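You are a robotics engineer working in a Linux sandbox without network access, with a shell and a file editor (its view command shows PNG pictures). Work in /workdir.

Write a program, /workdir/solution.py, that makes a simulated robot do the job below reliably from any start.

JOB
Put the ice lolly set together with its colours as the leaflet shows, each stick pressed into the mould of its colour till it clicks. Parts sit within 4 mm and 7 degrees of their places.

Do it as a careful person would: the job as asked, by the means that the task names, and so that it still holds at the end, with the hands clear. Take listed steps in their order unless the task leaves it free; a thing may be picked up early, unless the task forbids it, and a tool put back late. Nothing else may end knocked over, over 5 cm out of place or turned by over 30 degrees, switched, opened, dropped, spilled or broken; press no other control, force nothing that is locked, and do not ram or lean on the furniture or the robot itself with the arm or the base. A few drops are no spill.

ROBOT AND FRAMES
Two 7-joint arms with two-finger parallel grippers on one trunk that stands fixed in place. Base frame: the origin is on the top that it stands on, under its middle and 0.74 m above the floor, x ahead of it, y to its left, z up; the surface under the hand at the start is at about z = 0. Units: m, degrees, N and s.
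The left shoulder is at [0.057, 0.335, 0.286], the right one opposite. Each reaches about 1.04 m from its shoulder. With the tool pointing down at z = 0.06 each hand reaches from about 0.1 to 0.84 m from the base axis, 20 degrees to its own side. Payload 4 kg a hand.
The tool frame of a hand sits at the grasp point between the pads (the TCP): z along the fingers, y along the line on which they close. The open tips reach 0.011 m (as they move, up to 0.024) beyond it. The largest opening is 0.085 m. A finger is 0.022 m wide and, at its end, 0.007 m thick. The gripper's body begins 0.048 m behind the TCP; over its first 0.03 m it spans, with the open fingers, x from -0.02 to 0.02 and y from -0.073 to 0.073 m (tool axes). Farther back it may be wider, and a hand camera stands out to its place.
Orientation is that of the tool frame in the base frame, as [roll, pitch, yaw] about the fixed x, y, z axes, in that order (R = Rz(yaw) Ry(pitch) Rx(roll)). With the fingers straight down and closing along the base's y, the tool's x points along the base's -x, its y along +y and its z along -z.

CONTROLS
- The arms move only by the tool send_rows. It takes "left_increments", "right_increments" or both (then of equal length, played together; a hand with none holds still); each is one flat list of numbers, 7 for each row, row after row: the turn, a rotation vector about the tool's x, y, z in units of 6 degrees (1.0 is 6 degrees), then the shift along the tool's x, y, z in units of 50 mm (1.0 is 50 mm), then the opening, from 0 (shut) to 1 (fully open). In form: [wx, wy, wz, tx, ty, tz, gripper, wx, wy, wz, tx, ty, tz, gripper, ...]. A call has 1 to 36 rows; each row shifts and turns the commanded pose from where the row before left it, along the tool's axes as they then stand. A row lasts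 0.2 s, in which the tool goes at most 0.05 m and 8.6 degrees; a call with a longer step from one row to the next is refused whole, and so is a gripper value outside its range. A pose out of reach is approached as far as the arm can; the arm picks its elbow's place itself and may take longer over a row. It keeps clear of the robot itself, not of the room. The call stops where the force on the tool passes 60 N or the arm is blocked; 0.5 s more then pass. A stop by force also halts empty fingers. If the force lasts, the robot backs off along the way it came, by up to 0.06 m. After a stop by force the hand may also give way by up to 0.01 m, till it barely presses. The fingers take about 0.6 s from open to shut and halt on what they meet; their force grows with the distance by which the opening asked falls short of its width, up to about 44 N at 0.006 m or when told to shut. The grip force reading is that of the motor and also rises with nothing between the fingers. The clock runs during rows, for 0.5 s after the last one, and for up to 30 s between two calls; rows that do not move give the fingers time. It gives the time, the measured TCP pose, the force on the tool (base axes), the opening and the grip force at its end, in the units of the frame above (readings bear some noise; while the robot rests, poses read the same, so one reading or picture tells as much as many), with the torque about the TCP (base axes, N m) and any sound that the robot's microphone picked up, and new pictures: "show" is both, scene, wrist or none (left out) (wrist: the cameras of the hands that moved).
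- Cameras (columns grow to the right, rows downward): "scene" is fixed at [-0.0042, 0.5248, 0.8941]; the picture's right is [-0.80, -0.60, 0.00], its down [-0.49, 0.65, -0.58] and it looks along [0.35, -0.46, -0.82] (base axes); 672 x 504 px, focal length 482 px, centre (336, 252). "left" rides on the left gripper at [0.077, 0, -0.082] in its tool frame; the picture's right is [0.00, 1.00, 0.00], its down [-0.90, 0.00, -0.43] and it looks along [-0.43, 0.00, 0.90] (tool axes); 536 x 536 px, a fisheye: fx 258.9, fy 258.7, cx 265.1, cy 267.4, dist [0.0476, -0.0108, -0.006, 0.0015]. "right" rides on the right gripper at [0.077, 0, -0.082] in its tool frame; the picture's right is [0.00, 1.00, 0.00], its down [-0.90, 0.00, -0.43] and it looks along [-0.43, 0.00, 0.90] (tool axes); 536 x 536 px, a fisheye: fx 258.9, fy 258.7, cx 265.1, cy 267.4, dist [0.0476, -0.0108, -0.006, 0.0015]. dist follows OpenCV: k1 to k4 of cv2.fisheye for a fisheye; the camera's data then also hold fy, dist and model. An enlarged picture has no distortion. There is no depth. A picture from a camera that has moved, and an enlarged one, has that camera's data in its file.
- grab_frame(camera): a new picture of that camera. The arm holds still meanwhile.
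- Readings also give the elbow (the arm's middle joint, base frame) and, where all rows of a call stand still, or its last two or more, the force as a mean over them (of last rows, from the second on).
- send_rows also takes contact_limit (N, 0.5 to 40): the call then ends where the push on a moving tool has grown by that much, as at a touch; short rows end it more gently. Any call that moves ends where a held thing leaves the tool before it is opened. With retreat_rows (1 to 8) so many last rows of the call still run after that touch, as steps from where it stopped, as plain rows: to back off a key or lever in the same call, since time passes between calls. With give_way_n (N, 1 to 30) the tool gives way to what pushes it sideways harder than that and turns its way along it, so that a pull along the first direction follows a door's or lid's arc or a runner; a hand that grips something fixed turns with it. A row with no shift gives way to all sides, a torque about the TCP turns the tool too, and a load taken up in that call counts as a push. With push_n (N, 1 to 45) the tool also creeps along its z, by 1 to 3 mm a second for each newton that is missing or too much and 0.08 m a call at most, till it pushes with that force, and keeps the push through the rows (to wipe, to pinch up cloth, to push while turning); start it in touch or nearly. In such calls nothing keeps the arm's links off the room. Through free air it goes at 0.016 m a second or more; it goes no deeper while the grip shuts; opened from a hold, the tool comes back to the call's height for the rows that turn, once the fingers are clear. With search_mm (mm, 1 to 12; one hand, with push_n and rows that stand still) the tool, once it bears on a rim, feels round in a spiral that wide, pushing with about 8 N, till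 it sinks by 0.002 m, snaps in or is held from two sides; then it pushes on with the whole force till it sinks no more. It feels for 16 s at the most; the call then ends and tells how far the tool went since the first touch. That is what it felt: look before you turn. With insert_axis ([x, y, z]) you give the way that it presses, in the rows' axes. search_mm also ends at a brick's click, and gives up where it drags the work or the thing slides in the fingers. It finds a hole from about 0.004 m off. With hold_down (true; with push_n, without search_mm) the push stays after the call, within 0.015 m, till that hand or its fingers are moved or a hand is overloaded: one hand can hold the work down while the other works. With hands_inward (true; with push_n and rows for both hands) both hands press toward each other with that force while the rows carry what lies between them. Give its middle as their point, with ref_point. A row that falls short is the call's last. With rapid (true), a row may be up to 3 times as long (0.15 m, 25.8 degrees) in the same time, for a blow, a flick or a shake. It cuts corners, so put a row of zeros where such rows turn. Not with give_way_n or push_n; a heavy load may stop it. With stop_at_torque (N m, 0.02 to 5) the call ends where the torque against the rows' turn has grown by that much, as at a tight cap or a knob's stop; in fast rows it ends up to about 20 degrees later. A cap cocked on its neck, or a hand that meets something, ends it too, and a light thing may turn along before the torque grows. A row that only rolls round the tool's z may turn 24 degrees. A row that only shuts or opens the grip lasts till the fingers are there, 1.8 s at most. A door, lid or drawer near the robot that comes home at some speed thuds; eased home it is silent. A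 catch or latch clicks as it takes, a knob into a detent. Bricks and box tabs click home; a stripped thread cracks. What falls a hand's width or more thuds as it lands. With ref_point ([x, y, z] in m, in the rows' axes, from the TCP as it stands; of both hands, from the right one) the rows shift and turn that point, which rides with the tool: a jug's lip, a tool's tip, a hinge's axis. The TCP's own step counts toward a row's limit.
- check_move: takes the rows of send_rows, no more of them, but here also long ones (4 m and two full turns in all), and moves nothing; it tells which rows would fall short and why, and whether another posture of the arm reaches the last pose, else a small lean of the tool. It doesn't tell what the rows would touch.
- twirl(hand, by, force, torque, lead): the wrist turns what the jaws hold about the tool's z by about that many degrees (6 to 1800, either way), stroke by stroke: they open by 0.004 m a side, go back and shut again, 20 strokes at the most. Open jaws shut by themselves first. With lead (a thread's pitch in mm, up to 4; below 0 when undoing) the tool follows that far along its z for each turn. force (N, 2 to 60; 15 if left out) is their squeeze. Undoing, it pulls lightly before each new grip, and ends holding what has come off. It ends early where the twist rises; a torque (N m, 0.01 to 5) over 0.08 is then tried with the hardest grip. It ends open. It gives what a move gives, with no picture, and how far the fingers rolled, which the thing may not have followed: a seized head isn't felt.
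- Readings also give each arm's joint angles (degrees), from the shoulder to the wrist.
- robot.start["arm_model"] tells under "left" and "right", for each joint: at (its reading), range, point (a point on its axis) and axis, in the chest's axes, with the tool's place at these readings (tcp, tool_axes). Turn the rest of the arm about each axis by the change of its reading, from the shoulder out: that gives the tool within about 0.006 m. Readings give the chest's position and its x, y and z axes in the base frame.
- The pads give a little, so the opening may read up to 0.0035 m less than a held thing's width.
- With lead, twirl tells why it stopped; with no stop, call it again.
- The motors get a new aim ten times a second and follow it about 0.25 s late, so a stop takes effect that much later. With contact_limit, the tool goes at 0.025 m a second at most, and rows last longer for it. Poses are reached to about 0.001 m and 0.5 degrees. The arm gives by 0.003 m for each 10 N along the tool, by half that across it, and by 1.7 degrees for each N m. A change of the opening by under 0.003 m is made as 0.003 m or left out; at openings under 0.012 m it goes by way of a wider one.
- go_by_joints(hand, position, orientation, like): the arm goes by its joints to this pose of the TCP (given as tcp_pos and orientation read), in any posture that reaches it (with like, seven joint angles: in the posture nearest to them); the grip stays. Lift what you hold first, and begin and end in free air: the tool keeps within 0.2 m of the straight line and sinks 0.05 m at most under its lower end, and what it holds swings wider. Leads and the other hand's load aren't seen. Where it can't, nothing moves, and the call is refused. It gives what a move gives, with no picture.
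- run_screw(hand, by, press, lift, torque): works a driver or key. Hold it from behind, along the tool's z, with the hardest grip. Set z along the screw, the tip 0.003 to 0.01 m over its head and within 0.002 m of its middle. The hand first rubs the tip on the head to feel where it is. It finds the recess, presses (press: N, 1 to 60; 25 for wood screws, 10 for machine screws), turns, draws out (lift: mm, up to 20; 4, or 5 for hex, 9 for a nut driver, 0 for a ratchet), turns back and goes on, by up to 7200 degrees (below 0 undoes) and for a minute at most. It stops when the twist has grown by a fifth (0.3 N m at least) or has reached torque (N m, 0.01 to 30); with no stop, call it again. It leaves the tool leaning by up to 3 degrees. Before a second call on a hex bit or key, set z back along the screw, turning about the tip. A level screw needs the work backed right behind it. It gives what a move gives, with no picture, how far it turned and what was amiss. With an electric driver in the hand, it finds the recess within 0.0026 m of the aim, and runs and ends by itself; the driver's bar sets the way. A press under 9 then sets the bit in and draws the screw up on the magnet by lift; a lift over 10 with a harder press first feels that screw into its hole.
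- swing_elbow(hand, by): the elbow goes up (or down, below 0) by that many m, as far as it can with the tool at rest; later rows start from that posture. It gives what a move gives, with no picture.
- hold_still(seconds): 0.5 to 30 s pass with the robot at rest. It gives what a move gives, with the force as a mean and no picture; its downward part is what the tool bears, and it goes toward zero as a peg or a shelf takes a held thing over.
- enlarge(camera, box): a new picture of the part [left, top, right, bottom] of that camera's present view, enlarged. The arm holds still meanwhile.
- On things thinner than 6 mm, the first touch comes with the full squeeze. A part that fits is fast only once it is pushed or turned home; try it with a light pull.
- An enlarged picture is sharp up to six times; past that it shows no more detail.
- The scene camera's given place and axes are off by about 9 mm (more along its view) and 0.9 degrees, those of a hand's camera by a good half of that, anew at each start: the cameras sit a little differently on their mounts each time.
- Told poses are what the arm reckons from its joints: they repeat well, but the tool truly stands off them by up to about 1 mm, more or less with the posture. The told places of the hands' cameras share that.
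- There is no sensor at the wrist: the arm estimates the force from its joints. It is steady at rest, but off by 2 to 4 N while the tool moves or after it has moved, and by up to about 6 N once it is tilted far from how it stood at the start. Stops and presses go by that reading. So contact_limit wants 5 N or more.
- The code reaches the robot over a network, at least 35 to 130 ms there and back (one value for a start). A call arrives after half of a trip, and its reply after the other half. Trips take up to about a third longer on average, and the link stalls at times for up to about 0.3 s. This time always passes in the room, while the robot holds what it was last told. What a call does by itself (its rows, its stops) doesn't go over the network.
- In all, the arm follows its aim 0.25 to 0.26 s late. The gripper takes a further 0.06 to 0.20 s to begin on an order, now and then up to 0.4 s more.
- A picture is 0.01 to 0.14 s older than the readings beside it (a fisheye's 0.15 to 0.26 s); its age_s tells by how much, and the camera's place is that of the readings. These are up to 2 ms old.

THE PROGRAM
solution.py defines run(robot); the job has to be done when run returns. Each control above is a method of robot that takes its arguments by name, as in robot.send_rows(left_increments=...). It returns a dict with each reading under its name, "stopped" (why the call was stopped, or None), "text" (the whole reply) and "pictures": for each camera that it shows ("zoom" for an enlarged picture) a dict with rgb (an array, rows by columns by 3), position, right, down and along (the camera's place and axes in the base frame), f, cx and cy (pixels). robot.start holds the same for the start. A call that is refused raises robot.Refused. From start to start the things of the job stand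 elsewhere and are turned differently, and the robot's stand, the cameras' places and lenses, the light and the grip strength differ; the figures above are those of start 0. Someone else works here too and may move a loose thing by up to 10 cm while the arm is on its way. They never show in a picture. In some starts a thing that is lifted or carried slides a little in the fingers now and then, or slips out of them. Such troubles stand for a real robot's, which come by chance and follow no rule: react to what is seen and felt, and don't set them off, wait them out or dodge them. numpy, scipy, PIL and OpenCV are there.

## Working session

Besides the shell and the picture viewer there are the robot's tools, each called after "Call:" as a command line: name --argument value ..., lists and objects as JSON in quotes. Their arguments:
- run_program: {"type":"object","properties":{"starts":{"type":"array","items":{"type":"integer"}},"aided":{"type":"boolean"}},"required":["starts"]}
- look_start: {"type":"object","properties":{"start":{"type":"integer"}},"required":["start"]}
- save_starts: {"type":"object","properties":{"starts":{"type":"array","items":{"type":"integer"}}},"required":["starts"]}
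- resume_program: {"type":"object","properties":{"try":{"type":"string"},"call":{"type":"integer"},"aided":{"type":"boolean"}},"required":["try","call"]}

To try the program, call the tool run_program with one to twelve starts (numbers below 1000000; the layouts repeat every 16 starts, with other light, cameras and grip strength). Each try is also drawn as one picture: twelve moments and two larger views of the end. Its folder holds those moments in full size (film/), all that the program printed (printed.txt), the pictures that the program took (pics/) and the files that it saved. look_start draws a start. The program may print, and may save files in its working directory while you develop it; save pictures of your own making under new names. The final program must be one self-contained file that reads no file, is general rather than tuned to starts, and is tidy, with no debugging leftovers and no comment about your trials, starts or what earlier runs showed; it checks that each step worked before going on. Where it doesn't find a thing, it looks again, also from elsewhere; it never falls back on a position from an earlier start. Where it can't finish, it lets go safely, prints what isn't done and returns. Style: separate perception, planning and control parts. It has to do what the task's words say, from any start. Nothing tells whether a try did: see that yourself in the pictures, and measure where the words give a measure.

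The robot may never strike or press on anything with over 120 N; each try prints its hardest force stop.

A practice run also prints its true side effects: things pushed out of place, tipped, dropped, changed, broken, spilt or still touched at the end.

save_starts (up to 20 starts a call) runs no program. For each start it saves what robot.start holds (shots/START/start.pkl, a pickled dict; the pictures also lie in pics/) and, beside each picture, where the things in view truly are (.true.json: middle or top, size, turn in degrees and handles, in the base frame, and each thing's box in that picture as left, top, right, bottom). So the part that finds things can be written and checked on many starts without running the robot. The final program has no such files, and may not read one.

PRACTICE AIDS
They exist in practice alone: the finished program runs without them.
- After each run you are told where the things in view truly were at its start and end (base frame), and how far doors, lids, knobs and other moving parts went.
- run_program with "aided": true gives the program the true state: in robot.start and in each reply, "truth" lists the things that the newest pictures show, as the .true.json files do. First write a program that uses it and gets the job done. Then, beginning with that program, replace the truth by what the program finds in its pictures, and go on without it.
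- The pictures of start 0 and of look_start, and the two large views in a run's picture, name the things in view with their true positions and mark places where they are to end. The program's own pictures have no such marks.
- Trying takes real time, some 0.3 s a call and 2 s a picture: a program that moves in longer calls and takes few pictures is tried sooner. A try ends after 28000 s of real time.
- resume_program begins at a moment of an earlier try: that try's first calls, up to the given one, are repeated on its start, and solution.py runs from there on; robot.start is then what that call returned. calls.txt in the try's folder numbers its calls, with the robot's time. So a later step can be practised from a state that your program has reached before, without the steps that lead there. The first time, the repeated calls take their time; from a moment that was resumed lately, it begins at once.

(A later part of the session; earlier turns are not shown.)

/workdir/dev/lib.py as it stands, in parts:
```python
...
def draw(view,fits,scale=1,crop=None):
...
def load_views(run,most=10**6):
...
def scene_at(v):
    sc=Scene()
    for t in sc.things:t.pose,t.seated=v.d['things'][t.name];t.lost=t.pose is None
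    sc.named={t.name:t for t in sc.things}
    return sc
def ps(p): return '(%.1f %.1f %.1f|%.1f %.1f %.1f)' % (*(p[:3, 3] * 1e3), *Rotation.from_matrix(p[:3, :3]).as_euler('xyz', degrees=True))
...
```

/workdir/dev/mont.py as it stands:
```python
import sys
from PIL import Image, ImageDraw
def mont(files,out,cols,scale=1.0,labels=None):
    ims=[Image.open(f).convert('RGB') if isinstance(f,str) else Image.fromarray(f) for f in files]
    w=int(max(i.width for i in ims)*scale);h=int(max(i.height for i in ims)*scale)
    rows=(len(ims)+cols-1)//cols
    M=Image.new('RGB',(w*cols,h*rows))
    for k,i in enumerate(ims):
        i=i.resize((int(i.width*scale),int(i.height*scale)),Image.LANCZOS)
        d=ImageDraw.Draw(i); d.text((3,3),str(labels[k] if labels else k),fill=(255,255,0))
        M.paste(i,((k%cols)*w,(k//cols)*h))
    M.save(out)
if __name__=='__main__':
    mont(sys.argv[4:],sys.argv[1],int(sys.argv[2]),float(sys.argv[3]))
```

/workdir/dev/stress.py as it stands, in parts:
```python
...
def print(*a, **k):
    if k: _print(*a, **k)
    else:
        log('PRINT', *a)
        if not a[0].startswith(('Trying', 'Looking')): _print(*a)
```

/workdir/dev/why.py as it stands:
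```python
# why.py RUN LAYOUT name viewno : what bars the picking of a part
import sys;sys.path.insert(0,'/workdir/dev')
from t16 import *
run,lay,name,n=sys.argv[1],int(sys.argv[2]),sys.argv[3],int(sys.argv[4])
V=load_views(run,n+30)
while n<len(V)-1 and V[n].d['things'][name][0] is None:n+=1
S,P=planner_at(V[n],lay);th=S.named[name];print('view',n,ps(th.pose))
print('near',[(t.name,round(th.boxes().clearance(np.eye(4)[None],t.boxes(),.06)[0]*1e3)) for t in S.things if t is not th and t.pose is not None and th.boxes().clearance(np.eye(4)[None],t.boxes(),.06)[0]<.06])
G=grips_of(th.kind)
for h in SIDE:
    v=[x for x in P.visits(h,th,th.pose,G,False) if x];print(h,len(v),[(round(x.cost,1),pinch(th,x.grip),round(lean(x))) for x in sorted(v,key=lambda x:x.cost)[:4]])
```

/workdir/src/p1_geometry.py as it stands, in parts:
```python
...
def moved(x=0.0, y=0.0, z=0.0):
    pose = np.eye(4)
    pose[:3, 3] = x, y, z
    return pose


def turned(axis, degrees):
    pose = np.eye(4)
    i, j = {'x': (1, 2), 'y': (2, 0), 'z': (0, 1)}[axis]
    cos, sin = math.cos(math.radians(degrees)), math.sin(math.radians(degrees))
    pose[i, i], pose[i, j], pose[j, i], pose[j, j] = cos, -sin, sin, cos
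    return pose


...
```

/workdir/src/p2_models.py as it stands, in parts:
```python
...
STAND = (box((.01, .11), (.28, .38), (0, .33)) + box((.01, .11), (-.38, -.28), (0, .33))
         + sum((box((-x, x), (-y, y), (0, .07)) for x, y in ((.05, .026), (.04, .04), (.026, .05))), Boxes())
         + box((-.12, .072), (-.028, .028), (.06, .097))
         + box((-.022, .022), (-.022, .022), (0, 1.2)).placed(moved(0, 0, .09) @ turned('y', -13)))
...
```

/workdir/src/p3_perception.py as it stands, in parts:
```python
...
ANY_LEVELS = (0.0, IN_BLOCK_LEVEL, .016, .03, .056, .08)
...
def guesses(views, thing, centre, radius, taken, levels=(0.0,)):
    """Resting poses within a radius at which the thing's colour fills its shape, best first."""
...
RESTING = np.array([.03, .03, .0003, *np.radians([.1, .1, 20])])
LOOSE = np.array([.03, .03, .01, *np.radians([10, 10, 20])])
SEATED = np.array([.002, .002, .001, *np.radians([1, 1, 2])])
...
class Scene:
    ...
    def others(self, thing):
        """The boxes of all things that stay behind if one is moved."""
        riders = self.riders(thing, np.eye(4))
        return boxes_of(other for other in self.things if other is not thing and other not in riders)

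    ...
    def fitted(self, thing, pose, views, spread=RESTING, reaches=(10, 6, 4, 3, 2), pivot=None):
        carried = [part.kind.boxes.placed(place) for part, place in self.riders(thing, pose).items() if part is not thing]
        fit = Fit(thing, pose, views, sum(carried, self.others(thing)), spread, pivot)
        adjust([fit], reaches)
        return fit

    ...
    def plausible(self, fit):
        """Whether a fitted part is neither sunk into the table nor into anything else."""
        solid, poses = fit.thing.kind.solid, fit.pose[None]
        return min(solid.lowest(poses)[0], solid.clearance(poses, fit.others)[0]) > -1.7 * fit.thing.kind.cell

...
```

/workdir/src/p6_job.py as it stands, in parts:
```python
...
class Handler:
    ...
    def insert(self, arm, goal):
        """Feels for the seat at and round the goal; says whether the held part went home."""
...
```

```bash
cd /workdir; cat dev/dbg.py | head -n 80; cat runs/020_start36/printed.txt | cut -c1-200 | tail -n 40; ls runs/020_start36 | head -n 12
```

```text
# ---- development harness ----
import pickle, re, time, traceback
_LOG = open('log.txt', 'w'); _T0 = time.time(); _N = [0]; _STATE = {}
np.set_printoptions(precision=1, suppress=True, linewidth=200)
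def log(*a):
    print('%5.0f' % _STATE.get('t', 0), *a, file=_LOG, flush=True)
def _ps(p):
    return '(%.1f %.1f %.1f|%.1f %.1f %.1f)' % (*(p[:3, 3] * 1e3), *Rotation.from_matrix(p[:3, :3]).as_euler('xyz', degrees=True))
def _draw(view, fits):
    im = np.clip(view.image, 0, 255).astype(np.uint8)
    im = cv2.resize(im, None, fx=2, fy=2, interpolation=cv2.INTER_CUBIC)
    for f in fits:
        p, w, _ = outline(view, f.thing.kind, f.pose, 5)
        if len(p):
            for q, h in zip(view.pixels(p), view.hidden(p, f.others)):
                if view.framing(q): cv2.circle(im, tuple(int(z) for z in ((q + .5) * 2 - .5) * 16), 16, (0, 255, 255) if h else (255, 0, 255), -1, cv2.LINE_AA, 4)
    return im
class _Robot:
    def __init__(s, r): s.r, s.start, s.Refused, s.n = r, r.start, r.Refused, 0
    def __getattr__(s, name):
        def call(**k):
            try: rep = getattr(s.r, name)(**k)
            except s.r.Refused as e:
                log('  REFUSED', name, str(e)[:200]); raise
            s.n += 1; _STATE['t'] = rep.get('time_s', _STATE.get('t', 0))
            h = k.get('hand') or k.get('camera') or ('left' if 'left_increments' in k else 'right')
            opts = {a: b for a, b in k.items() if a in ('contact_limit', 'push_n', 'search_mm')}
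            heard = [l for l in rep['text'].split('\n') if 'heard' in l]
            if name not in ('grab_frame', 'enlarge') and (opts and opts.get('contact_limit') != BUMP or heard or rep.get('stopped') or _STATE.get('all')):
                log('   #%d' % s.n, name[:4], h[0], opts, np.array(rep[h + '_tcp_pos']) * 1e3, 'F', np.array(rep[h + '_contact_force']), 'w%.1f' % (rep[h + '_gripper_width'] * 1e3), re.sub(r'stopped in |\(.* hand\)|;.*|the force on the tool changed by as much as was asked', '', rep.get('stopped') or '')[:90], *heard)
            _STATE['n'] = s.n
            return rep
        return call
def _wrap(cls, name, before=None, after=None):
    old = getattr(cls, name)
    def new(self, *a, **k):
        t = time.process_time()
        if before: before(self, *a, **k)
        r = old(self, *a, **k)
        if after: after(self, r, time.process_time() - t, *a, **k)
        return r
    setattr(cls, name, new)
def _view(self, v, dt, arm, picture=None):
    if isinstance(v, list):
        if len(v) < 2: return
        v = v[1]
    _N[0] += 1; v.no = _N[0]; v.fits = []; _STATE['views'].append(v)
    for w in _STATE['views'][:-3]:
        _flush(w)
    _STATE['views'] = _STATE['views'][-3:]
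    pickle.dump(dict(told=v.told, focus=v.focus, centre=v.centre, distortion=v.distortion, mount=v.mount.shift, gains=v.gains, hand=arm.hand, tool=arm.pose, width=arm.width,
                     blockers=(v.blockers.poses, v.blockers.halves), image=cv2.imencode('.png', np.clip(v.image + .5, 0, 255).astype(np.uint8))[1], load=arm.load and arm.load.name,
                     things={t.name: (t.pose, t.seated) for t in _STATE['scene'].things}, joints={h: a.joints for h, a in self.arms.items()}), _STATE['vf']); _STATE['vf'].flush()
def _flush(v):
    if v.fits: cv2.imwrite('v%03d.jpg' % v.no, _draw(v, v.fits)[..., ::-1], [1, 80])
def _fit(tag):
    def after(self, f, dt, *a, **k):
        if f is None: return log('  ', tag, a[0].name, 'none %.1fs' % dt)
        for v in f.views[-2:]: v.fits.append(f)
        d = difference(f.pose, f.pivot @ f.from_pivot)
        log('  ', tag, f.thing.name, 'v%d' % f.views[-1].no, 'q%.2f f%.2f n%d' % (f.quality, f.firmness, len(f.misses)), _ps(f.pose), 'shift', f.shift * [1e3, 1e3, 1e3, 57.3, 57.3, 57.3, 1], '%.1fs' % dt if dt > .5 else '')
    return after
_STATE['views'] = []; _STATE['vf'] = open('views.pkl', 'wb')
_wrap(Body, 'view', after=_view); _wrap(Body, 'close_views', after=_view)
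_wrap(Scene, 'refit', after=_fit('refit')); _wrap(Scene, 'held_fit', after=_fit('held')); _wrap(Scene, 'best_fit', after=_fit('best'))
_old_fitted = Scene.fitted
def _fitted(self, thing, pose, views, spread=RESTING, *a):
    f = _old_fitted(self, thing, pose, views, spread, *a)
    if not a and spread[0] in (SEATED[0], LOOSE[0] / 3): _fit('seated')(self, f, 0)
    if a and a[0] == (8, 5, 3, 2) and len(f.misses) > 40 and f.shown > .5 and f.quality < .4: _fit('DOUBT')(self, f, 0)
    return f
Scene.fitted = _fitted
def _pinch(th, g):
    return min(range(len(th.kind.pinches)), key=lambda i: abs(th.kind.pinches[i].width - g.width) + length(g.pose[:3, 3] - th.kind.pinches[i].point) / 10)
def _vs(th, v):
    return v and '%s p%d lean%.0f pen%.0f' % (v.hand, _pinch(th, v.grip), angle_between((v.pose @ v.grip.pose)[:3, 2], -UP), v.grip.penalty)
_wrap(Planner, 'transfer', after=lambda s, p, dt, th, *a: th in s.things and log('PLAN #%d' % _STATE['n'], th.name, p and ('%.1f' % p.cost, _vs(th, p.picking), p.handover and _vs(th, p.handover.taking), _vs(th, p.placing)), '%.1fs' % dt))
_wrap(Scout, 'look_at', before=lambda s, p, *a, **k: log(' look_at', p * 1e3))
Not done: red mould, yellow mould, green mould, blue mould, purple mould, red stick, orange stick, yellow stick, green stick, blue stick, purple stick.
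calls.txt
film
film.png
log.txt
pics
printed.txt
solution.py
v011.jpg
v012.jpg
v013.jpg
v014.jpg
v016.jpg
```

```bash
cd /workdir; cat dev/stress.py; cat dev/t16.py | head -n 30; cat dev/show.py; cat dev/crop.py
```

```text
# ---- practice only: lets parts go at random early in a carry ----
_RNG = [None]; _DROPS = Counter()
_old_travel = Arm.travel
def _travel(self, stop, linkage):
    if _RNG[0] is None: _RNG[0] = np.random.default_rng(int(abs(self.robot.start['pictures']['left']['rgb'].sum())) % 100000)
    r = _RNG[0]
    if self.load and _STATE.get('grab') != _STATE.get('seen'):
        _STATE['seen'] = _STATE.get('grab')
        if r.random() < {STICK: .4, MOULD: .3, END: .3, RACK: .3}[self.load.kind] and _DROPS[self.load.name] < 2 and _DROPS.total() < 9:
            J = np.linspace(self.joints, stop.joints, 60); T = linkage.forward(J)[2]
            way = np.cumsum(length(np.diff(T[:, :3, 3], axis=0, prepend=T[:1, :3, 3])))
            k = max(1, int(min(np.searchsorted(way, r.uniform(0, .25)), 59)))
            _old_travel(self, Stop(T[k], J[k]), linkage)
            _DROPS[self.load.name] += 1; log('STRESS drop', self.load.name, _ps(self.load.pose))
            self.robot.send_rows(**{f'{self.hand}_increments': [0.] * 6 + [min(1., (self.width + .014) / WIDEST)] + ([0.] * 6 + [min(1., (self.width + .014) / WIDEST)]) * 3})
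            self.robot.send_rows(**{f'{self.hand}_increments': [0.] * 14})
    return _old_travel(self, stop, linkage)
Arm.travel = _travel
_wrap(Arm, 'shut', after=lambda s, *a: _STATE.update(grab=_STATE.get('grab', 0) + 1))
def _truth(self, r, dt, thing, views):
    rep = _STATE.get('truth') or {}
    key = {'first end': 'stand end', 'second end': 'stand end', 'rack': 'mould rack', 'base': 'lolly stand base'}.get(thing.name, thing.name.replace(' ', ' lolly '))
    log('  TRUTH', key, rep.get(key), 'mine', thing.pose is not None and _ps(thing.pose))
_wrap(Scout, 'locate', after=_truth)
_old_get = _Robot.__getattr__
def _get(s, name):
    f = _old_get(s, name)
    def call(**k):
        rep = f(**k)
        t = rep.get('truth')
        if t:
            for x in (t.get('things', []) if isinstance(t, dict) else t):
                if isinstance(x, dict) and 'name' in x: _STATE.setdefault('truth', {})[x['name']] = (x.get('centre'), x.get('yaw'), x.get('tilt'))
        return rep
    return call
_Robot.__getattr__ = _get
def print(*a, **k):
    if k: _print(*a, **k)
    else:
        log('PRINT', *a)
        if not a[0].startswith(('Trying', 'Looking')): _print(*a)
import sys;sys.path.insert(0,'/workdir/dev')
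from t11 import *
def world(s):
    start=pickle.load(open(f'/workdir/shots/{s}/start.pkl','rb'));S=Scene()
    for t,p in zip(S.things,pickle.load(open(f'/workdir/dev/cal/cal{s}.pkl','rb'))[2]):t.pose=p
    T=true_things(s);used=[]
    for t in S.parts:
        c=[x for x in T if x.kind is t.kind and x.colour==t.colour and x not in used]
        if c: t.pose=c[0].pose;used.append(c[0])
        elif t.pose is None: print('missing',t.name)
    R=dict(start);arms={h:Arm(None,h,R) for h in ('left','right')};P=Planner(start,arms,S.things);P.choose_parking(60)
    for h in arms: R[h+'_joint angles']=P.parking[h].joints
    return S,P
def steps(S):
    b=S.base.pose
    if not -135<wrapped(heading(b)-heading(S.leaflet.pose))<45: b=b@HALF_TURN
    o=[(e,b@moved(x,0,.005)) for e,x in zip(S.ends,(-.112,.112))]+[(S.rack,b@moved(z=.05))]
    for D,z in ((S.moulds,.005),(S.sticks,.085)):
        for i in (1,0,2,4,3,5): o.append((D[COLOURS[i]],b@moved((i%3-1)*.066,.033*(1-2*(i//3)),z)))
    return o
def pinch(th,g):
    return min(range(len(th.kind.pinches)),key=lambda i:abs(th.kind.pinches[i].width-g.width)+length(g.pose[:3,3]-th.kind.pinches[i].point)/10)
def lean(v): return angle_between((v.pose@v.grip.pose)[:3,2],-UP)
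if __name__=='__main__':
  for s in map(int,sys.argv[1:]):
    S,P=world(s);o=[];t0=time.time()
    for th,g in steps(S):
        if th.pose is None: th.pose=g;continue
        p=P.transfer(th,[g,g@HALF_TURN]);n=th.name[0]+th.kind.name[0]
        if p is None: o.append(n+' NONE %s'%sorted((round(v.cost,1),h,pinch(th,v.grip),round(lean(v))) for h in P.arms for v in P.visits(h,th,th.pose,grips_of(th.kind),False) if v)[:2])
# show.py RUN what nums... : refit the held part (or a named thing) in these zoom views and draw with matched edges
import sys;sys.path.insert(0,'/workdir/dev')
from lib import *
V=load_views(sys.argv[1]);ims=[]
for n in map(int,sys.argv[3:]):
    v=V[n];sc=scene_at(v);t=sc.named[v.d['load'] if sys.argv[2]=='held' else sys.argv[2]];W=[v]
    if v.grain>1.2: V[n-1].enlarged_for=t;W=[V[n-1],v]
    f=sc.held_fit(t,v.tool,W,PINCHED) if sys.argv[2]=='held' else sc.refit(t,W)
    print(n,ps(t.pose),ps(f.pose),'q%.2f f%.2f'%(f.quality,f.firmness),f.shift*U7)
    im=cv2.resize(np.clip(v.image,0,255).astype(np.uint8),None,fx=1.5,fy=1.5,interpolation=cv2.INTER_CUBIC)
    p,w,c=outline(v,t.kind,f.pose,3*v.grain);ok=v.framing(v.pixels(p),6)&~v.hidden(p,f.others)&(angle_between(p-v.pose[:3,3],v.pose[:3,2])<60);m=f.match(v,2)[0]
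    for q,x in zip(v.pixels(p[ok]),m): cv2.circle(im,tuple(int(z) for z in ((q+.5)*1.5-.5)*16),22,(255,0,255) if abs(x)<1.2 else (0,255,255),-1,cv2.LINE_AA,4)
    ims.append(im)
cv2.imwrite('/tmp/m.png',np.hstack(ims)[...,::-1])
import sys,cv2,numpy as np
sys.path.insert(0,'/workdir/dev')
from mont import mont
run=sys.argv[1];x0,y0,x1,y1=map(int,sys.argv[2].split(','));cols=int(sys.argv[3]);sc=float(sys.argv[4])
ims=[cv2.imread(f'/workdir/runs/{run}/v{int(n):03d}.jpg')[y0:y1,x0:x1,::-1].copy() for n in sys.argv[5:]]
mont(ims,'/tmp/m.png',cols,sc,sys.argv[5:])
```

```bash
cd /workdir; awk '$1>=360' runs/020_start36/log.txt | cut -c1-170 | grep -v "^ *[0-9]* *seated" | head -n 75
```

```text
  360    refit rack v71 q0.63 f0.52 n563 (304.4 -82.5 50.2|-0.0 0.1 -2.7) shift [ 0.2  0.5 -0.5 -0.   0.1 -0.  -0.9] 
  360 PLAN #218 red mould ('1.4', 'right p0 lean0 pen0', None, 'right p0 lean0 pen0') 0.1s
  365    refit red mould v73 q0.75 f0.70 n300 (109.5 57.2 -0.4|0.0 -0.0 169.0) shift [-1.3  1.3 -0.4 -0.   0.  -0.4 -1. ] 
  367    refit red mould v75 q0.82 f0.75 n630 (109.6 57.2 -1.2|-0.0 -0.1 168.9) shift [ 0.1  0.  -1.2  0.   0.1 -0.1 -1.3] 
  371    #227 send r {'contact_limit': 6.0} [110.   57.3  84.4] F [-0.1 -0.5  1.4] w47.2 
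  374 PLAN #229 red mould ('0.8', None, None, 'right p0 lean0 pen0') 0.1s
  376    #230 go_b r {} [110.6  58.7 216.5] F [0.4 0.9 0.1] w0.0 stopped : the held thing left the tool heard: thud
  376 PRINT Looking everything over: the red mould slipped out of the right hand.
  376  look_at [304.4 -82.5   5. ]
  392    refit rack v78 q0.91 f0.94 n1317 (304.2 -82.9 48.9|0.0 -0.1 -2.7) shift [-0.1 -0.4 -1.8  0.  -0.1  0.  -0.2] 
  392 LOCATE red mould
  392  look_at [120.  60.   0.]
  398    best red mould v80 q0.89 f1.00 n171 (128.8 89.4 5.1|87.3 1.4 133.3) shift [  1.5  -0.7 -10.   -1.2  -0.7  -0.1   0.1] 
  398   TRUTH red lolly mould ([0.158, 0.116, 0.011], 133.0, 87) mine (128.8 89.4 9.1|87.3 1.4 133.3)
  398 PLAN #242 red mould ('4.7', 'right p1 lean3 pen0', 'left p0 lean45 pen0', 'left p0 lean0 pen0') 0.2s
  402    refit red mould v82 q0.75 f0.80 n247 (129.9 89.9 8.0|86.9 -0.0 133.5) shift [ 1.   0.7 -0.9  0.1 -0.   0.2 -1.1] 
  407    refit red mould v84 q0.76 f0.70 n508 (129.8 89.8 7.4|86.9 -0.0 133.5) shift [-0.1 -0.2 -1.5  0.1 -0.1 -0.1 -1.2] 
  413    #258 send r {'contact_limit': 6.0} [179.7 137.6  25.6] F [0.5 0.6 1. ] w68.0 
  416 PLAN #260 red mould ('3.4', None, 'left p0 lean45 pen0', 'left p0 lean0 pen0') 0.2s
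  418    #261 go_b r {} [172.6 101.  226.4] F [0.1 0.7 1.9] w0.0 stopped : the held thing left the tool
  418 PRINT Looking everything over: the red mould slipped out of the right hand.
  418  look_at [304.2 -82.9   5. ]
  438    refit rack v87 q0.91 f0.93 n1330 (304.2 -82.8 48.8|0.0 -0.0 -2.7) shift [-0.1  0.1 -1.9  0.  -0.  -0.  -0.1] 
  438 LOCATE red mould
  438  look_at [160. 100.   0.]
  444    best red mould v89 q0.80 f0.93 n160 (239.0 162.4 8.9|88.1 2.9 -19.1) shift [ 1.9 -0.5 -7.1  2.   2.3 -0.  -0.3] 
  444   TRUTH red lolly mould ([0.227, 0.123, 0.011], 160.0, 87) mine (239.0 162.4 10.7|88.1 2.9 -19.1)
  444 PLAN #272 red mould None 0.1s
  444 PLAN #272 red mould None 0.9s
  444 LOCATE red mould
  444  look_at [220. 100.   0.]
  453    best red mould v91 q0.59 f0.49 n171 (241.2 161.1 8.7|87.0 0.0 -19.7) shift [ 1.5 -5.  -0.3 -0.   0.   1.4 -0.3] 1.5s
  453  look_at [220.9 104.7  11.8]
  458    best red mould v93 q0.64 f0.53 n341 (240.5 161.3 8.2|87.0 0.0 -19.5) shift [ 1.1 -4.9 -0.8 -0.   0.   1.7 -0.3] 3.2s
  458   TRUTH red lolly mould ([0.227, 0.123, 0.011], 160.0, 87) mine (240.5 161.3 8.5|87.0 0.0 -19.5)
  458 PLAN #280 red mould None 0.3s
  458 PLAN #280 red mould None 1.2s
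  458 LOCATE red mould
  458  look_at [220. 100.   0.]
  471    best red mould v95 q0.51 f0.37 n171 (240.8 161.0 8.6|87.0 0.0 -19.7) shift [ 0.  -4.3 -0.3 -0.   0.   1.4 -0.3] 1.6s
  471  look_at [220.5 104.6  11.8]
  476    best red mould v97 q0.57 f0.44 n342 (241.1 161.1 8.4|87.0 0.0 -19.7) shift [ 0.4 -4.2 -0.5 -0.   0.   1.4 -0.3] 3.0s
  476   TRUTH red lolly mould ([0.227, 0.123, 0.011], 160.0, 87) mine (241.1 161.1 8.5|87.0 0.0 -19.7)
  476 PLAN #288 red mould None 0.3s
  476 PLAN #288 red mould None 0.9s
  476 LOCATE red mould
  476  look_at [220. 100.   0.]
  487    best red mould v99 q0.61 f0.55 n171 (240.8 160.9 8.6|87.0 0.0 -19.6) shift [-0.3 -4.2 -0.4 -0.   0.  -2.9 -0.2] 1.3s
  487  look_at [220.6 104.4  11.7]
  491    best red mould v101 q0.55 f0.43 n342 (241.1 160.7 8.5|87.0 0.0 -19.7) shift [ 0.  -4.4 -0.5 -0.   0.  -3.  -0.3] 2.3s
  491   TRUTH red lolly mould ([0.227, 0.123, 0.011], 160.0, 87) mine (241.1 160.7 8.5|87.0 0.0 -19.7)
  491 PLAN #296 red mould None 0.2s
  491 PLAN #296 red mould None 1.2s
  491 PRINT Looking everything over: there is no way to bring the red mould to its place.
  491  look_at [304.2 -82.8   5. ]
  512    refit rack v104 q0.91 f0.92 n1318 (304.3 -82.9 49.1|0.0 -0.1 -2.7) shift [ 0.1 -0.1 -1.6  0.  -0.1 -0.  -0.2] 
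  512 LOCATE red mould
  512  look_at [220. 100.   0.]
  517    best red mould v106 q0.60 f0.56 n171 (241.0 161.8 8.5|87.0 -0.0 -19.7) shift [-0.2 -3.  -0.5 -0.  -0.   1.5 -0.2] 1.5s
  517  look_at [220.8 105.3  11.6]
  522    best red mould v108 q0.57 f0.52 n341 (240.9 161.9 8.1|87.0 -0.0 -19.7) shift [-0.2 -2.8 -0.8 -0.  -0.   1.5 -0.2] 3.1s
  522   TRUTH red lolly mould ([0.227, 0.123, 0.011], 160.0, 87) mine (240.9 161.9 8.5|87.0 -0.0 -19.7)
  522 PLAN #310 red mould None 0.3s
  522 PLAN #310 red mould None 1.3s
  522 LOCATE red mould
  522  look_at [220. 100.   0.]
  534    best red mould v110 q0.56 f0.48 n171 (240.8 161.7 8.7|87.0 -0.0 -19.7) shift [-0.  -0.2 -0.3 -0.   0.   1.5 -0.4] 1.6s
  534  look_at [220.7 105.3  11.8]
  539    best red mould v112 q0.42 f0.36 n342 (240.7 161.8 8.4|87.0 -0.0 -19.7) shift [-0.2 -0.2 -0.5 -0.   0.   1.4 -0.3] 2.8s
  539  look_at [440.  80.   0.]
  546    best red mould v114 q0.47 f0.43 n422 (242.5 161.2 8.0|87.0 -0.0 -19.8) shift [ 1.5 -4.7 -0.9 -0.  -0.   1.3 -0.4] 3.6s
  546  look_at [140. 320.   0.]
  560    best red mould v116 q0.53 f0.51 n552 (240.6 161.9 7.2|87.0 -0.0 -19.7) shift [-0.2 -4.  -1.7 -0.   0.   1.5 -0.3] 3.8s
  560   TRUTH red lolly mould ([0.227, 0.123, 0.011], 160.0, 87) mine (240.6 161.9 8.5|87.0 -0.0 -19.7)
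  560 PLAN #328 red mould None 0.3s
```

```bash
cd /workdir; python dev/why.py 020_start36 36 "red mould" 102; python - <<'E'
import cv2,numpy as np
a=[cv2.imread(f'/workdir/runs/020_start36/v{n:03d}.jpg') for n in (80,89)]
cv2.imwrite('/tmp/m.png',cv2.resize(np.hstack(a),None,fx=.7,fy=.7,interpolation=cv2.INTER_AREA))
E
```

```text
view 102 (241.1 160.7 8.5|87.0 0.0 -19.7)
near [('yellow mould', 41), ('green mould', 28), ('blue mould', 22)]
left 4 [(np.float64(2.8), 1, 12), (np.float64(3.1), 1, 12), (np.float64(3.3), 1, 12), (np.float64(3.6), 1, 12)]
right 4 [(np.float64(2.6), 1, 12), (np.float64(2.9), 1, 12), (np.float64(3.1), 1, 12), (np.float64(3.4), 1, 12)]
```

View /tmp/m.png

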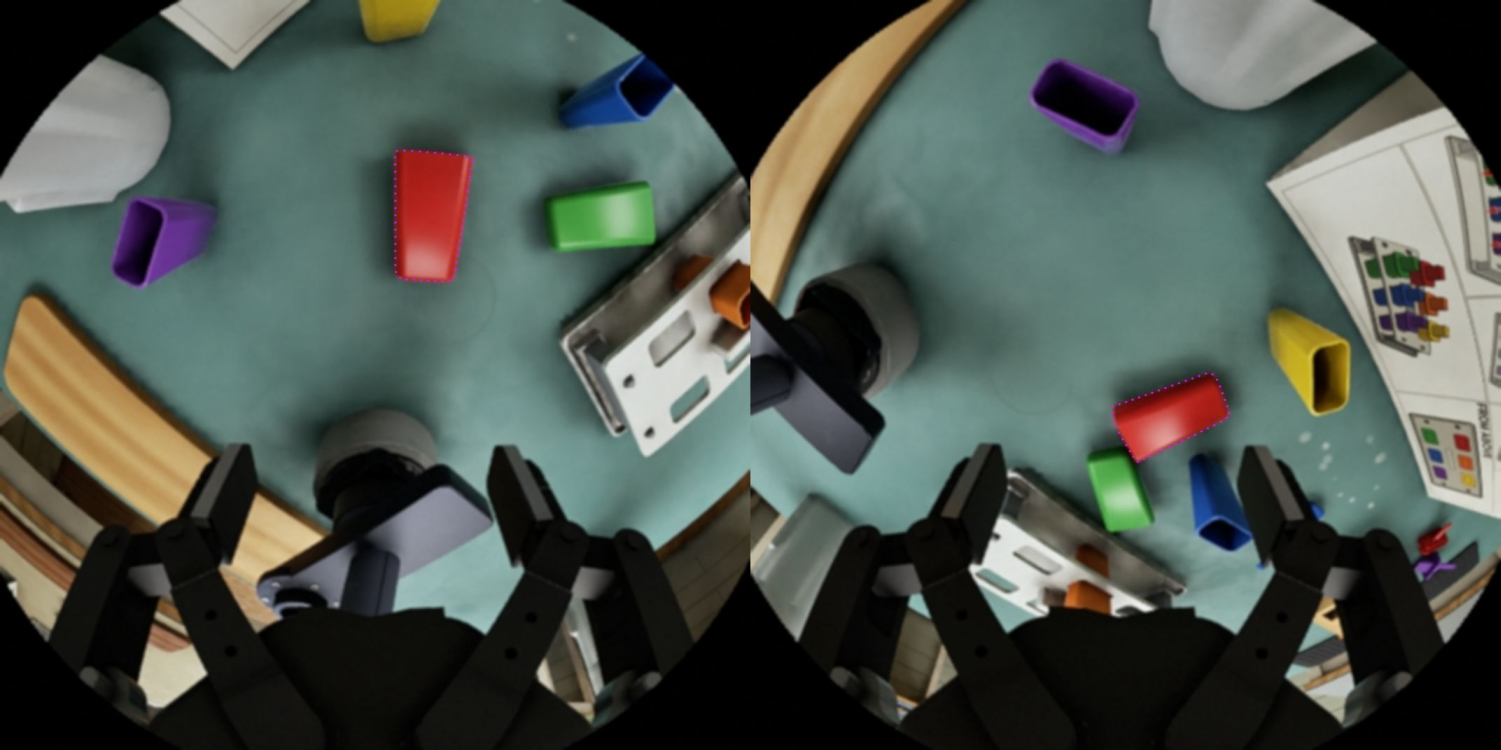

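```bash
cd /workdir; grep -n "STRESS\|PRINT\|TRUTH\|LOCATE" runs/020_start34/log.txt | cut -c1-190 | head -n 44; grep -n "best red mould\|best draining" runs/020_start34/log.txt | cut -c1-130 | head -n 12
```

```text
43:  165 STRESS drop first end (538.1 43.8 140.6|0.0 0.0 52.0)
45:  168 PRINT Looking everything over: the first end slipped out of the left hand.
50:  192 LOCATE first end
53:  199   TRUTH stand end ([0.538, 0.044, 0.028], 52.0, 0) mine (539.9 44.4 0.9|-1.7 -0.5 51.8)
89:  308 STRESS drop orange mould (424.8 366.6 139.7|-0.2 -0.0 175.4)
91:  312 PRINT Looking everything over: the orange mould slipped out of the left hand.
94:  332 LOCATE orange mould
97:  343   TRUTH orange lolly mould ([0.433, 0.416, 0.011], -8.0, 87) mine (428.1 377.1 9.3|87.2 0.6 171.9)
124:  442 STRESS drop red mould (341.1 87.8 124.0|-0.1 0.0 90.1)
126:  446 PRINT Looking everything over: the red mould slipped out of the right hand.
131:  464 LOCATE red mould
134:  469   TRUTH red lolly mould ([0.342, 0.087, 0.045], 93.0, 0) mine (344.8 85.1 86.3|-176.4 4.3 91.3)
143:  512 PRINT Trying again: the left arm does not get where it should.
147:  560 PRINT Trying again: it is unclear how the red mould sits in the right hand.
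150:  569 PRINT Trying again: it is unclear how the red mould sits in the right hand.
152:  590 LOCATE red mould
155:  596   TRUTH red lolly mould ([0.28, -0.183, 0.021], -89.0, 87) mine (280.5 -221.3 18.6|23.3 86.9 114.3)
158:  611 PRINT Trying again: the draining block is not where it was.
159:  611 LOCATE draining block
187:  894 PRINT Looking everything over: the draining block is nowhere to be seen.
192:  910 LOCATE draining block
220: 1285 PRINT Looking everything over: the draining block is nowhere to be seen.
225: 1300 LOCATE draining block
241: 1416 PRINT Looking everything over: there is no clear way for the right arm.
246: 1448 LOCATE draining block
274: 1786 PRINT Looking everything over: the draining block is nowhere to be seen.
279: 1799 LOCATE draining block
296: 1947   TRUTH draining lolly block None mine (159.0 -737.6 80.0|-0.1 0.0 179.9)
299: 1973 PRINT Trying again: the purple stick is not where it was.
300: 1973 LOCATE purple stick
303: 1981   TRUTH purple lolly stick ([0.422, -0.306, 0.052], -64.0, 0) mine (423.1 -304.2 62.2|-0.0 0.0 115.8)
360: 2153 STRESS drop green mould (506.9 120.1 95.1|-0.3 -0.1 132.5)
362: 2158 PRINT Looking everything over: the green mould slipped out of the left hand.
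373: 2176 LOCATE green mould
378: 2186   TRUTH green lolly mould ([0.506, 0.121, 0.04], 132.0, 0) mine (507.8 120.1 -0.2|1.2 1.0 132.0)
413: 2272 PRINT Trying again: the purple stick is not where it was.
414: 2272 LOCATE purple stick
417: 2279   TRUTH purple lolly stick ([0.422, -0.306, 0.052], -64.0, 0) mine (422.3 -304.6 61.8|0.0 -0.0 115.9)
420: 2294 PRINT Trying again: the blue stick is not where it was.
421: 2294 LOCATE blue stick
424: 2300   TRUTH blue lolly stick ([0.39, -0.412, 0.018], 74.0, 106) mine (399.4 -413.3 15.2|106.0 -0.0 73.7)
427: 2312 PRINT Trying again: the purple stick is not where it was.
428: 2312 LOCATE orange stick
431: 2319   TRUTH orange lolly stick ([0.593, -0.385, 0.018], -41.0, 106) mine (585.9 -391.3 15.6|106.0 0.0 -41.4)
3:   67    best draining block v12 q0.82 f0.84 n2048 (469.3 -253.8 -2.0|-0.0 -0.0 89.9) shift [-2.7  2.2 -2.   0.  -0.  -0.5 -0.2]
9:   67    best red mould v12 q0.79 f0.87 n457 (157.4 92.7 -0.4|-0.0 -0.0 118.3) shift [ 1.3  0.7 -0.4  0.  -0.  -6.6 -0.3] 1.3s
133:  469    best red mould v84 q0.55 f0.47 n79 (344.8 85.1 86.3|-176.4 4.3 91.3) shift [-3.3 -3.9  0.4 -4.4  3.4 -0.6  0.2] 1.5s
154:  596    best red mould v98 q0.87 f0.99 n157 (280.5 -221.3 17.2|23.3 86.9 114.3) shift [-0.4  1.9 -7.7 -0.2  1.2  0.1  0.1] 
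161:  619    best draining block none 1.6s
163:  628    best draining block none 3.1s
165:  640    best draining block none 4.5s
167:  649    best draining block none 5.0s
169:  660    best draining block none 6.8s
171:  674    best draining block none 9.6s
173:  689    best draining block none 11.1s
175:  716    best draining block none 11.9s
```

```bash
cd /workdir; sed -n 135,162p runs/020_start34/log.txt | cut -c1-175; python - <<'E'
import sys;sys.path.insert(0,'/workdir/dev')
from lib import *
V=load_views('020_start34',104)
sc=scene_at(V[84]);th=sc.named['red mould'];print(th.pose)
W=V[83:85];th.pose=None
for pose in guesses(W,th,np.array([.34,.088,0]),.16,STAND+sc.others(th),ANY_LEVELS)[:12]:
    f=sc.fitted(th,pose,W,RESTING,(10,6,4,3,2));g=sc.fitted(th,f.pose,W,LOOSE,(10,8,6,4,3,2));print(ps(pose),ps(f.pose),'%.2f'%f.quality,sc.plausible(f),ps(g.pose),'%.2f'%g.quality,sc.plausible(g))
f=sc.fitted(th,moved(.3435,.087,.005)@turned('z',93),W,SEATED);print(ps(f.pose),f.quality,sc.plausible(f))
cv2.imwrite('/tmp/m.png',np.hstack([draw(v,[f],1.4) for v in W])[...,::-1])
E
```

```text
  469 PLAN #285 red mould ('12.8', 'right p2 lean6 pen1', 'left p0 lean52 pen0', 'left p0 lean45 pen0') 0.4s
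  473    refit red mould v86 q0.48 f0.54 n126 (346.8 86.3 89.4|-174.3 3.7 92.9) shift [-0.1  1.7  3.2  0.5  2.2  1.5  0. ] 
  478    refit red mould v88 q0.45 f0.43 n256 (346.9 84.3 87.7|-174.0 0.5 92.8) shift [-0.4  1.3 -1.7  3.2  0.4 -0.1  0.1] 
  482    #299 send r {'contact_limit': 6.0} [346.5  83.7  85.6] F [-1.2 -0.9  2.4] w42.9 
  486 PLAN #301 red mould ('10.3', None, 'left p0 lean53 pen0', 'left p0 lean45 pen0') 0.3s
  505    held red mould v90 q0.35 f0.36 n199 (262.1 -285.5 127.5|-173.2 83.6 -79.4) shift [ 2.6 -1.8  1.  -3.4 -1.4 -1.4  0. ] 1.3s
  505    held red mould v92 q0.49 f0.47 n123 (264.3 -279.2 135.7|175.7 19.6 -92.6) shift [-7.6 -2.4  1.5  3.6 -5.9  1.2  0.1] 1.4s
  512    #313 send l {'contact_limit': 14.0} [ 259.6 -182.5  106.9] F [ 1.4 -1.1 -0.7] w47.5 row 18 : 
  512 PRINT Trying again: the left arm does not get where it should.
  512 PLAN #313 red mould ('4.0', None, 'left p0 lean44 pen0', 'left p0 lean0 pen0') 0.2s
  536   REFUSED go_by_joints it found no way there; nothing moved
  560    held red mould v94 q0.28 f0.20 n129 (497.1 208.6 149.4|170.6 -64.8 94.1) shift [ 3.6 -0.1  1.8 -1.7 -1.5 -1.1 -0. ] 1.6s
  560 PRINT Trying again: it is unclear how the red mould sits in the right hand.
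  560 PLAN #328 red mould ('3.6', None, 'left p0 lean44 pen0', 'left p0 lean0 pen0') 0.1s
  569    held red mould v96 q0.28 f0.19 n129 (497.0 207.6 150.5|173.4 -64.7 91.3) shift [ 4.2 -0.3  0.7 -1.6 -1.6  0.2 -0. ] 1.4s
  569 PRINT Trying again: it is unclear how the red mould sits in the right hand.
  588    #338 send r {'contact_limit': 6.0} [ 278.8 -187.    76.4] F [0.7 0.8 2.3] w25.5 row 12 : 
  590 LOCATE red mould
  590  look_at [ 280. -240.    0.]
  596    best red mould v98 q0.87 f0.99 n157 (280.5 -221.3 17.2|23.3 86.9 114.3) shift [-0.4  1.9 -7.7 -0.2  1.2  0.1  0.1] 
  596   TRUTH red lolly mould ([0.28, -0.183, 0.021], -89.0, 87) mine (280.5 -221.3 18.6|23.3 86.9 114.3)
  596 PLAN #345 red mould ('4.5', 'left p2 lean3 pen1', 'right p0 lean45 pen0', 'right p0 lean0 pen0') 0.2s
  611    DOUBT draining block v99 q0.08 f0.09 n165 (470.3 -250.4 -0.7|-0.1 0.0 87.7) shift [ 0.   3.9 -0.1 -0.  -0.  -2.3 -0. ] 
  611 PRINT Trying again: the draining block is not where it was.
  611 LOCATE draining block
  611  look_at [ 480. -260.    0.]
  619    best draining block none 1.6s
  619  look_at [460. -80.   0.]
None
(340.0 96.0 56.0|0.0 0.0 66.9) (340.4 94.2 55.9|-0.0 -0.0 76.0) 0.20 True (340.4 92.4 52.6|-0.1 0.9 78.1) 0.20 True
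(340.0 80.0 30.0|0.0 0.0 98.1) (338.4 80.5 30.0|-0.0 -0.0 91.6) 0.20 True (343.0 92.1 31.2|-3.9 -6.6 93.3) 0.31 True
(348.0 88.0 30.0|0.0 0.0 62.4) (347.4 89.1 30.0|0.0 0.0 53.6) 0.16 False (345.5 106.5 37.4|7.5 -9.6 56.7) 0.18 False
(352.0 76.0 6.0|0.0 0.0 89.2) (348.0 72.9 6.1|-0.0 0.0 90.6) 0.25 False (340.8 87.5 17.5|4.8 -9.9 83.0) 0.24 True
(340.0 96.0 56.0|0.0 0.0 107.0) (342.1 94.1 55.9|0.0 -0.0 98.0) 0.18 True (340.3 93.0 53.6|1.7 0.6 92.7) 0.21 True
(352.0 88.0 0.0|0.0 0.0 89.2) (347.0 87.4 0.2|0.0 0.0 76.0) 0.27 False (342.5 89.2 4.5|-1.1 -0.7 89.7) 0.62 True
(348.0 104.0 16.0|0.0 0.0 80.3) (344.6 103.1 16.0|-0.0 -0.0 72.3) 0.17 True (345.7 106.5 19.3|-1.4 -5.2 76.8) 0.21 False
(344.0 68.0 6.0|0.0 0.0 13.4) (342.9 65.2 6.1|-0.0 -0.0 21.6) 0.15 False (344.7 64.8 11.9|0.3 -3.1 18.1) 0.16 True
(340.0 96.0 56.0|0.0 0.0 31.2) (337.4 94.9 56.0|-0.0 0.0 39.4) 0.11 True (334.2 96.6 54.9|2.8 0.2 44.7) 0.11 True
(352.0 92.0 6.0|0.0 0.0 49.0) (349.3 88.2 6.1|0.0 0.0 49.2) 0.19 False (350.3 92.1 7.1|1.5 -2.9 50.2) 0.18 False
(348.0 80.0 86.0|180.0 0.0 93.6) (344.2 83.9 86.1|-180.0 0.0 90.5) 0.45 True (344.7 85.1 86.8|-176.7 3.0 91.0) 0.43 True
(336.0 88.0 80.0|0.0 0.0 102.5) (337.3 86.2 79.9|-0.0 0.0 96.3) 0.11 True (336.6 91.9 77.9|1.5 -5.2 91.0) 0.19 True
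(340.6 88.6 4.3|-0.2 -0.3 92.9) 0.6768853190539937 TrueTraceback (most recent call last):
  File "<stdin>", line 9, in <module>
  File "/workdir/dev/lib.py", line 15, in draw
    if view.framing(q): cv2.circle(im,tuple(int(z) for z in ((q+.5)*scale-.5)*16),10+2*scale,(0,255,255) if h else (255,0,255),-1,cv2.LINE_AA,4)
                        ~~~~~~~~~~^^^^^^^^^^^^^^^^^^^^^^^^^^^^^^^^^^^^^^^^^^^^^^^^^^^^^^^^^^^^^^^^^^^^^^^^^^^^^^^^^^^^^^^^^^^^^^^^^^^^^^^^^^^^^^
cv2.error: OpenCV(4.12.0) :-1: error: (-5:Bad argument) in function 'circle'
> Overload resolution failed:
>  - Argument 'radius' is required to be an integer
>  - Argument 'radius' is required to be an integer
```

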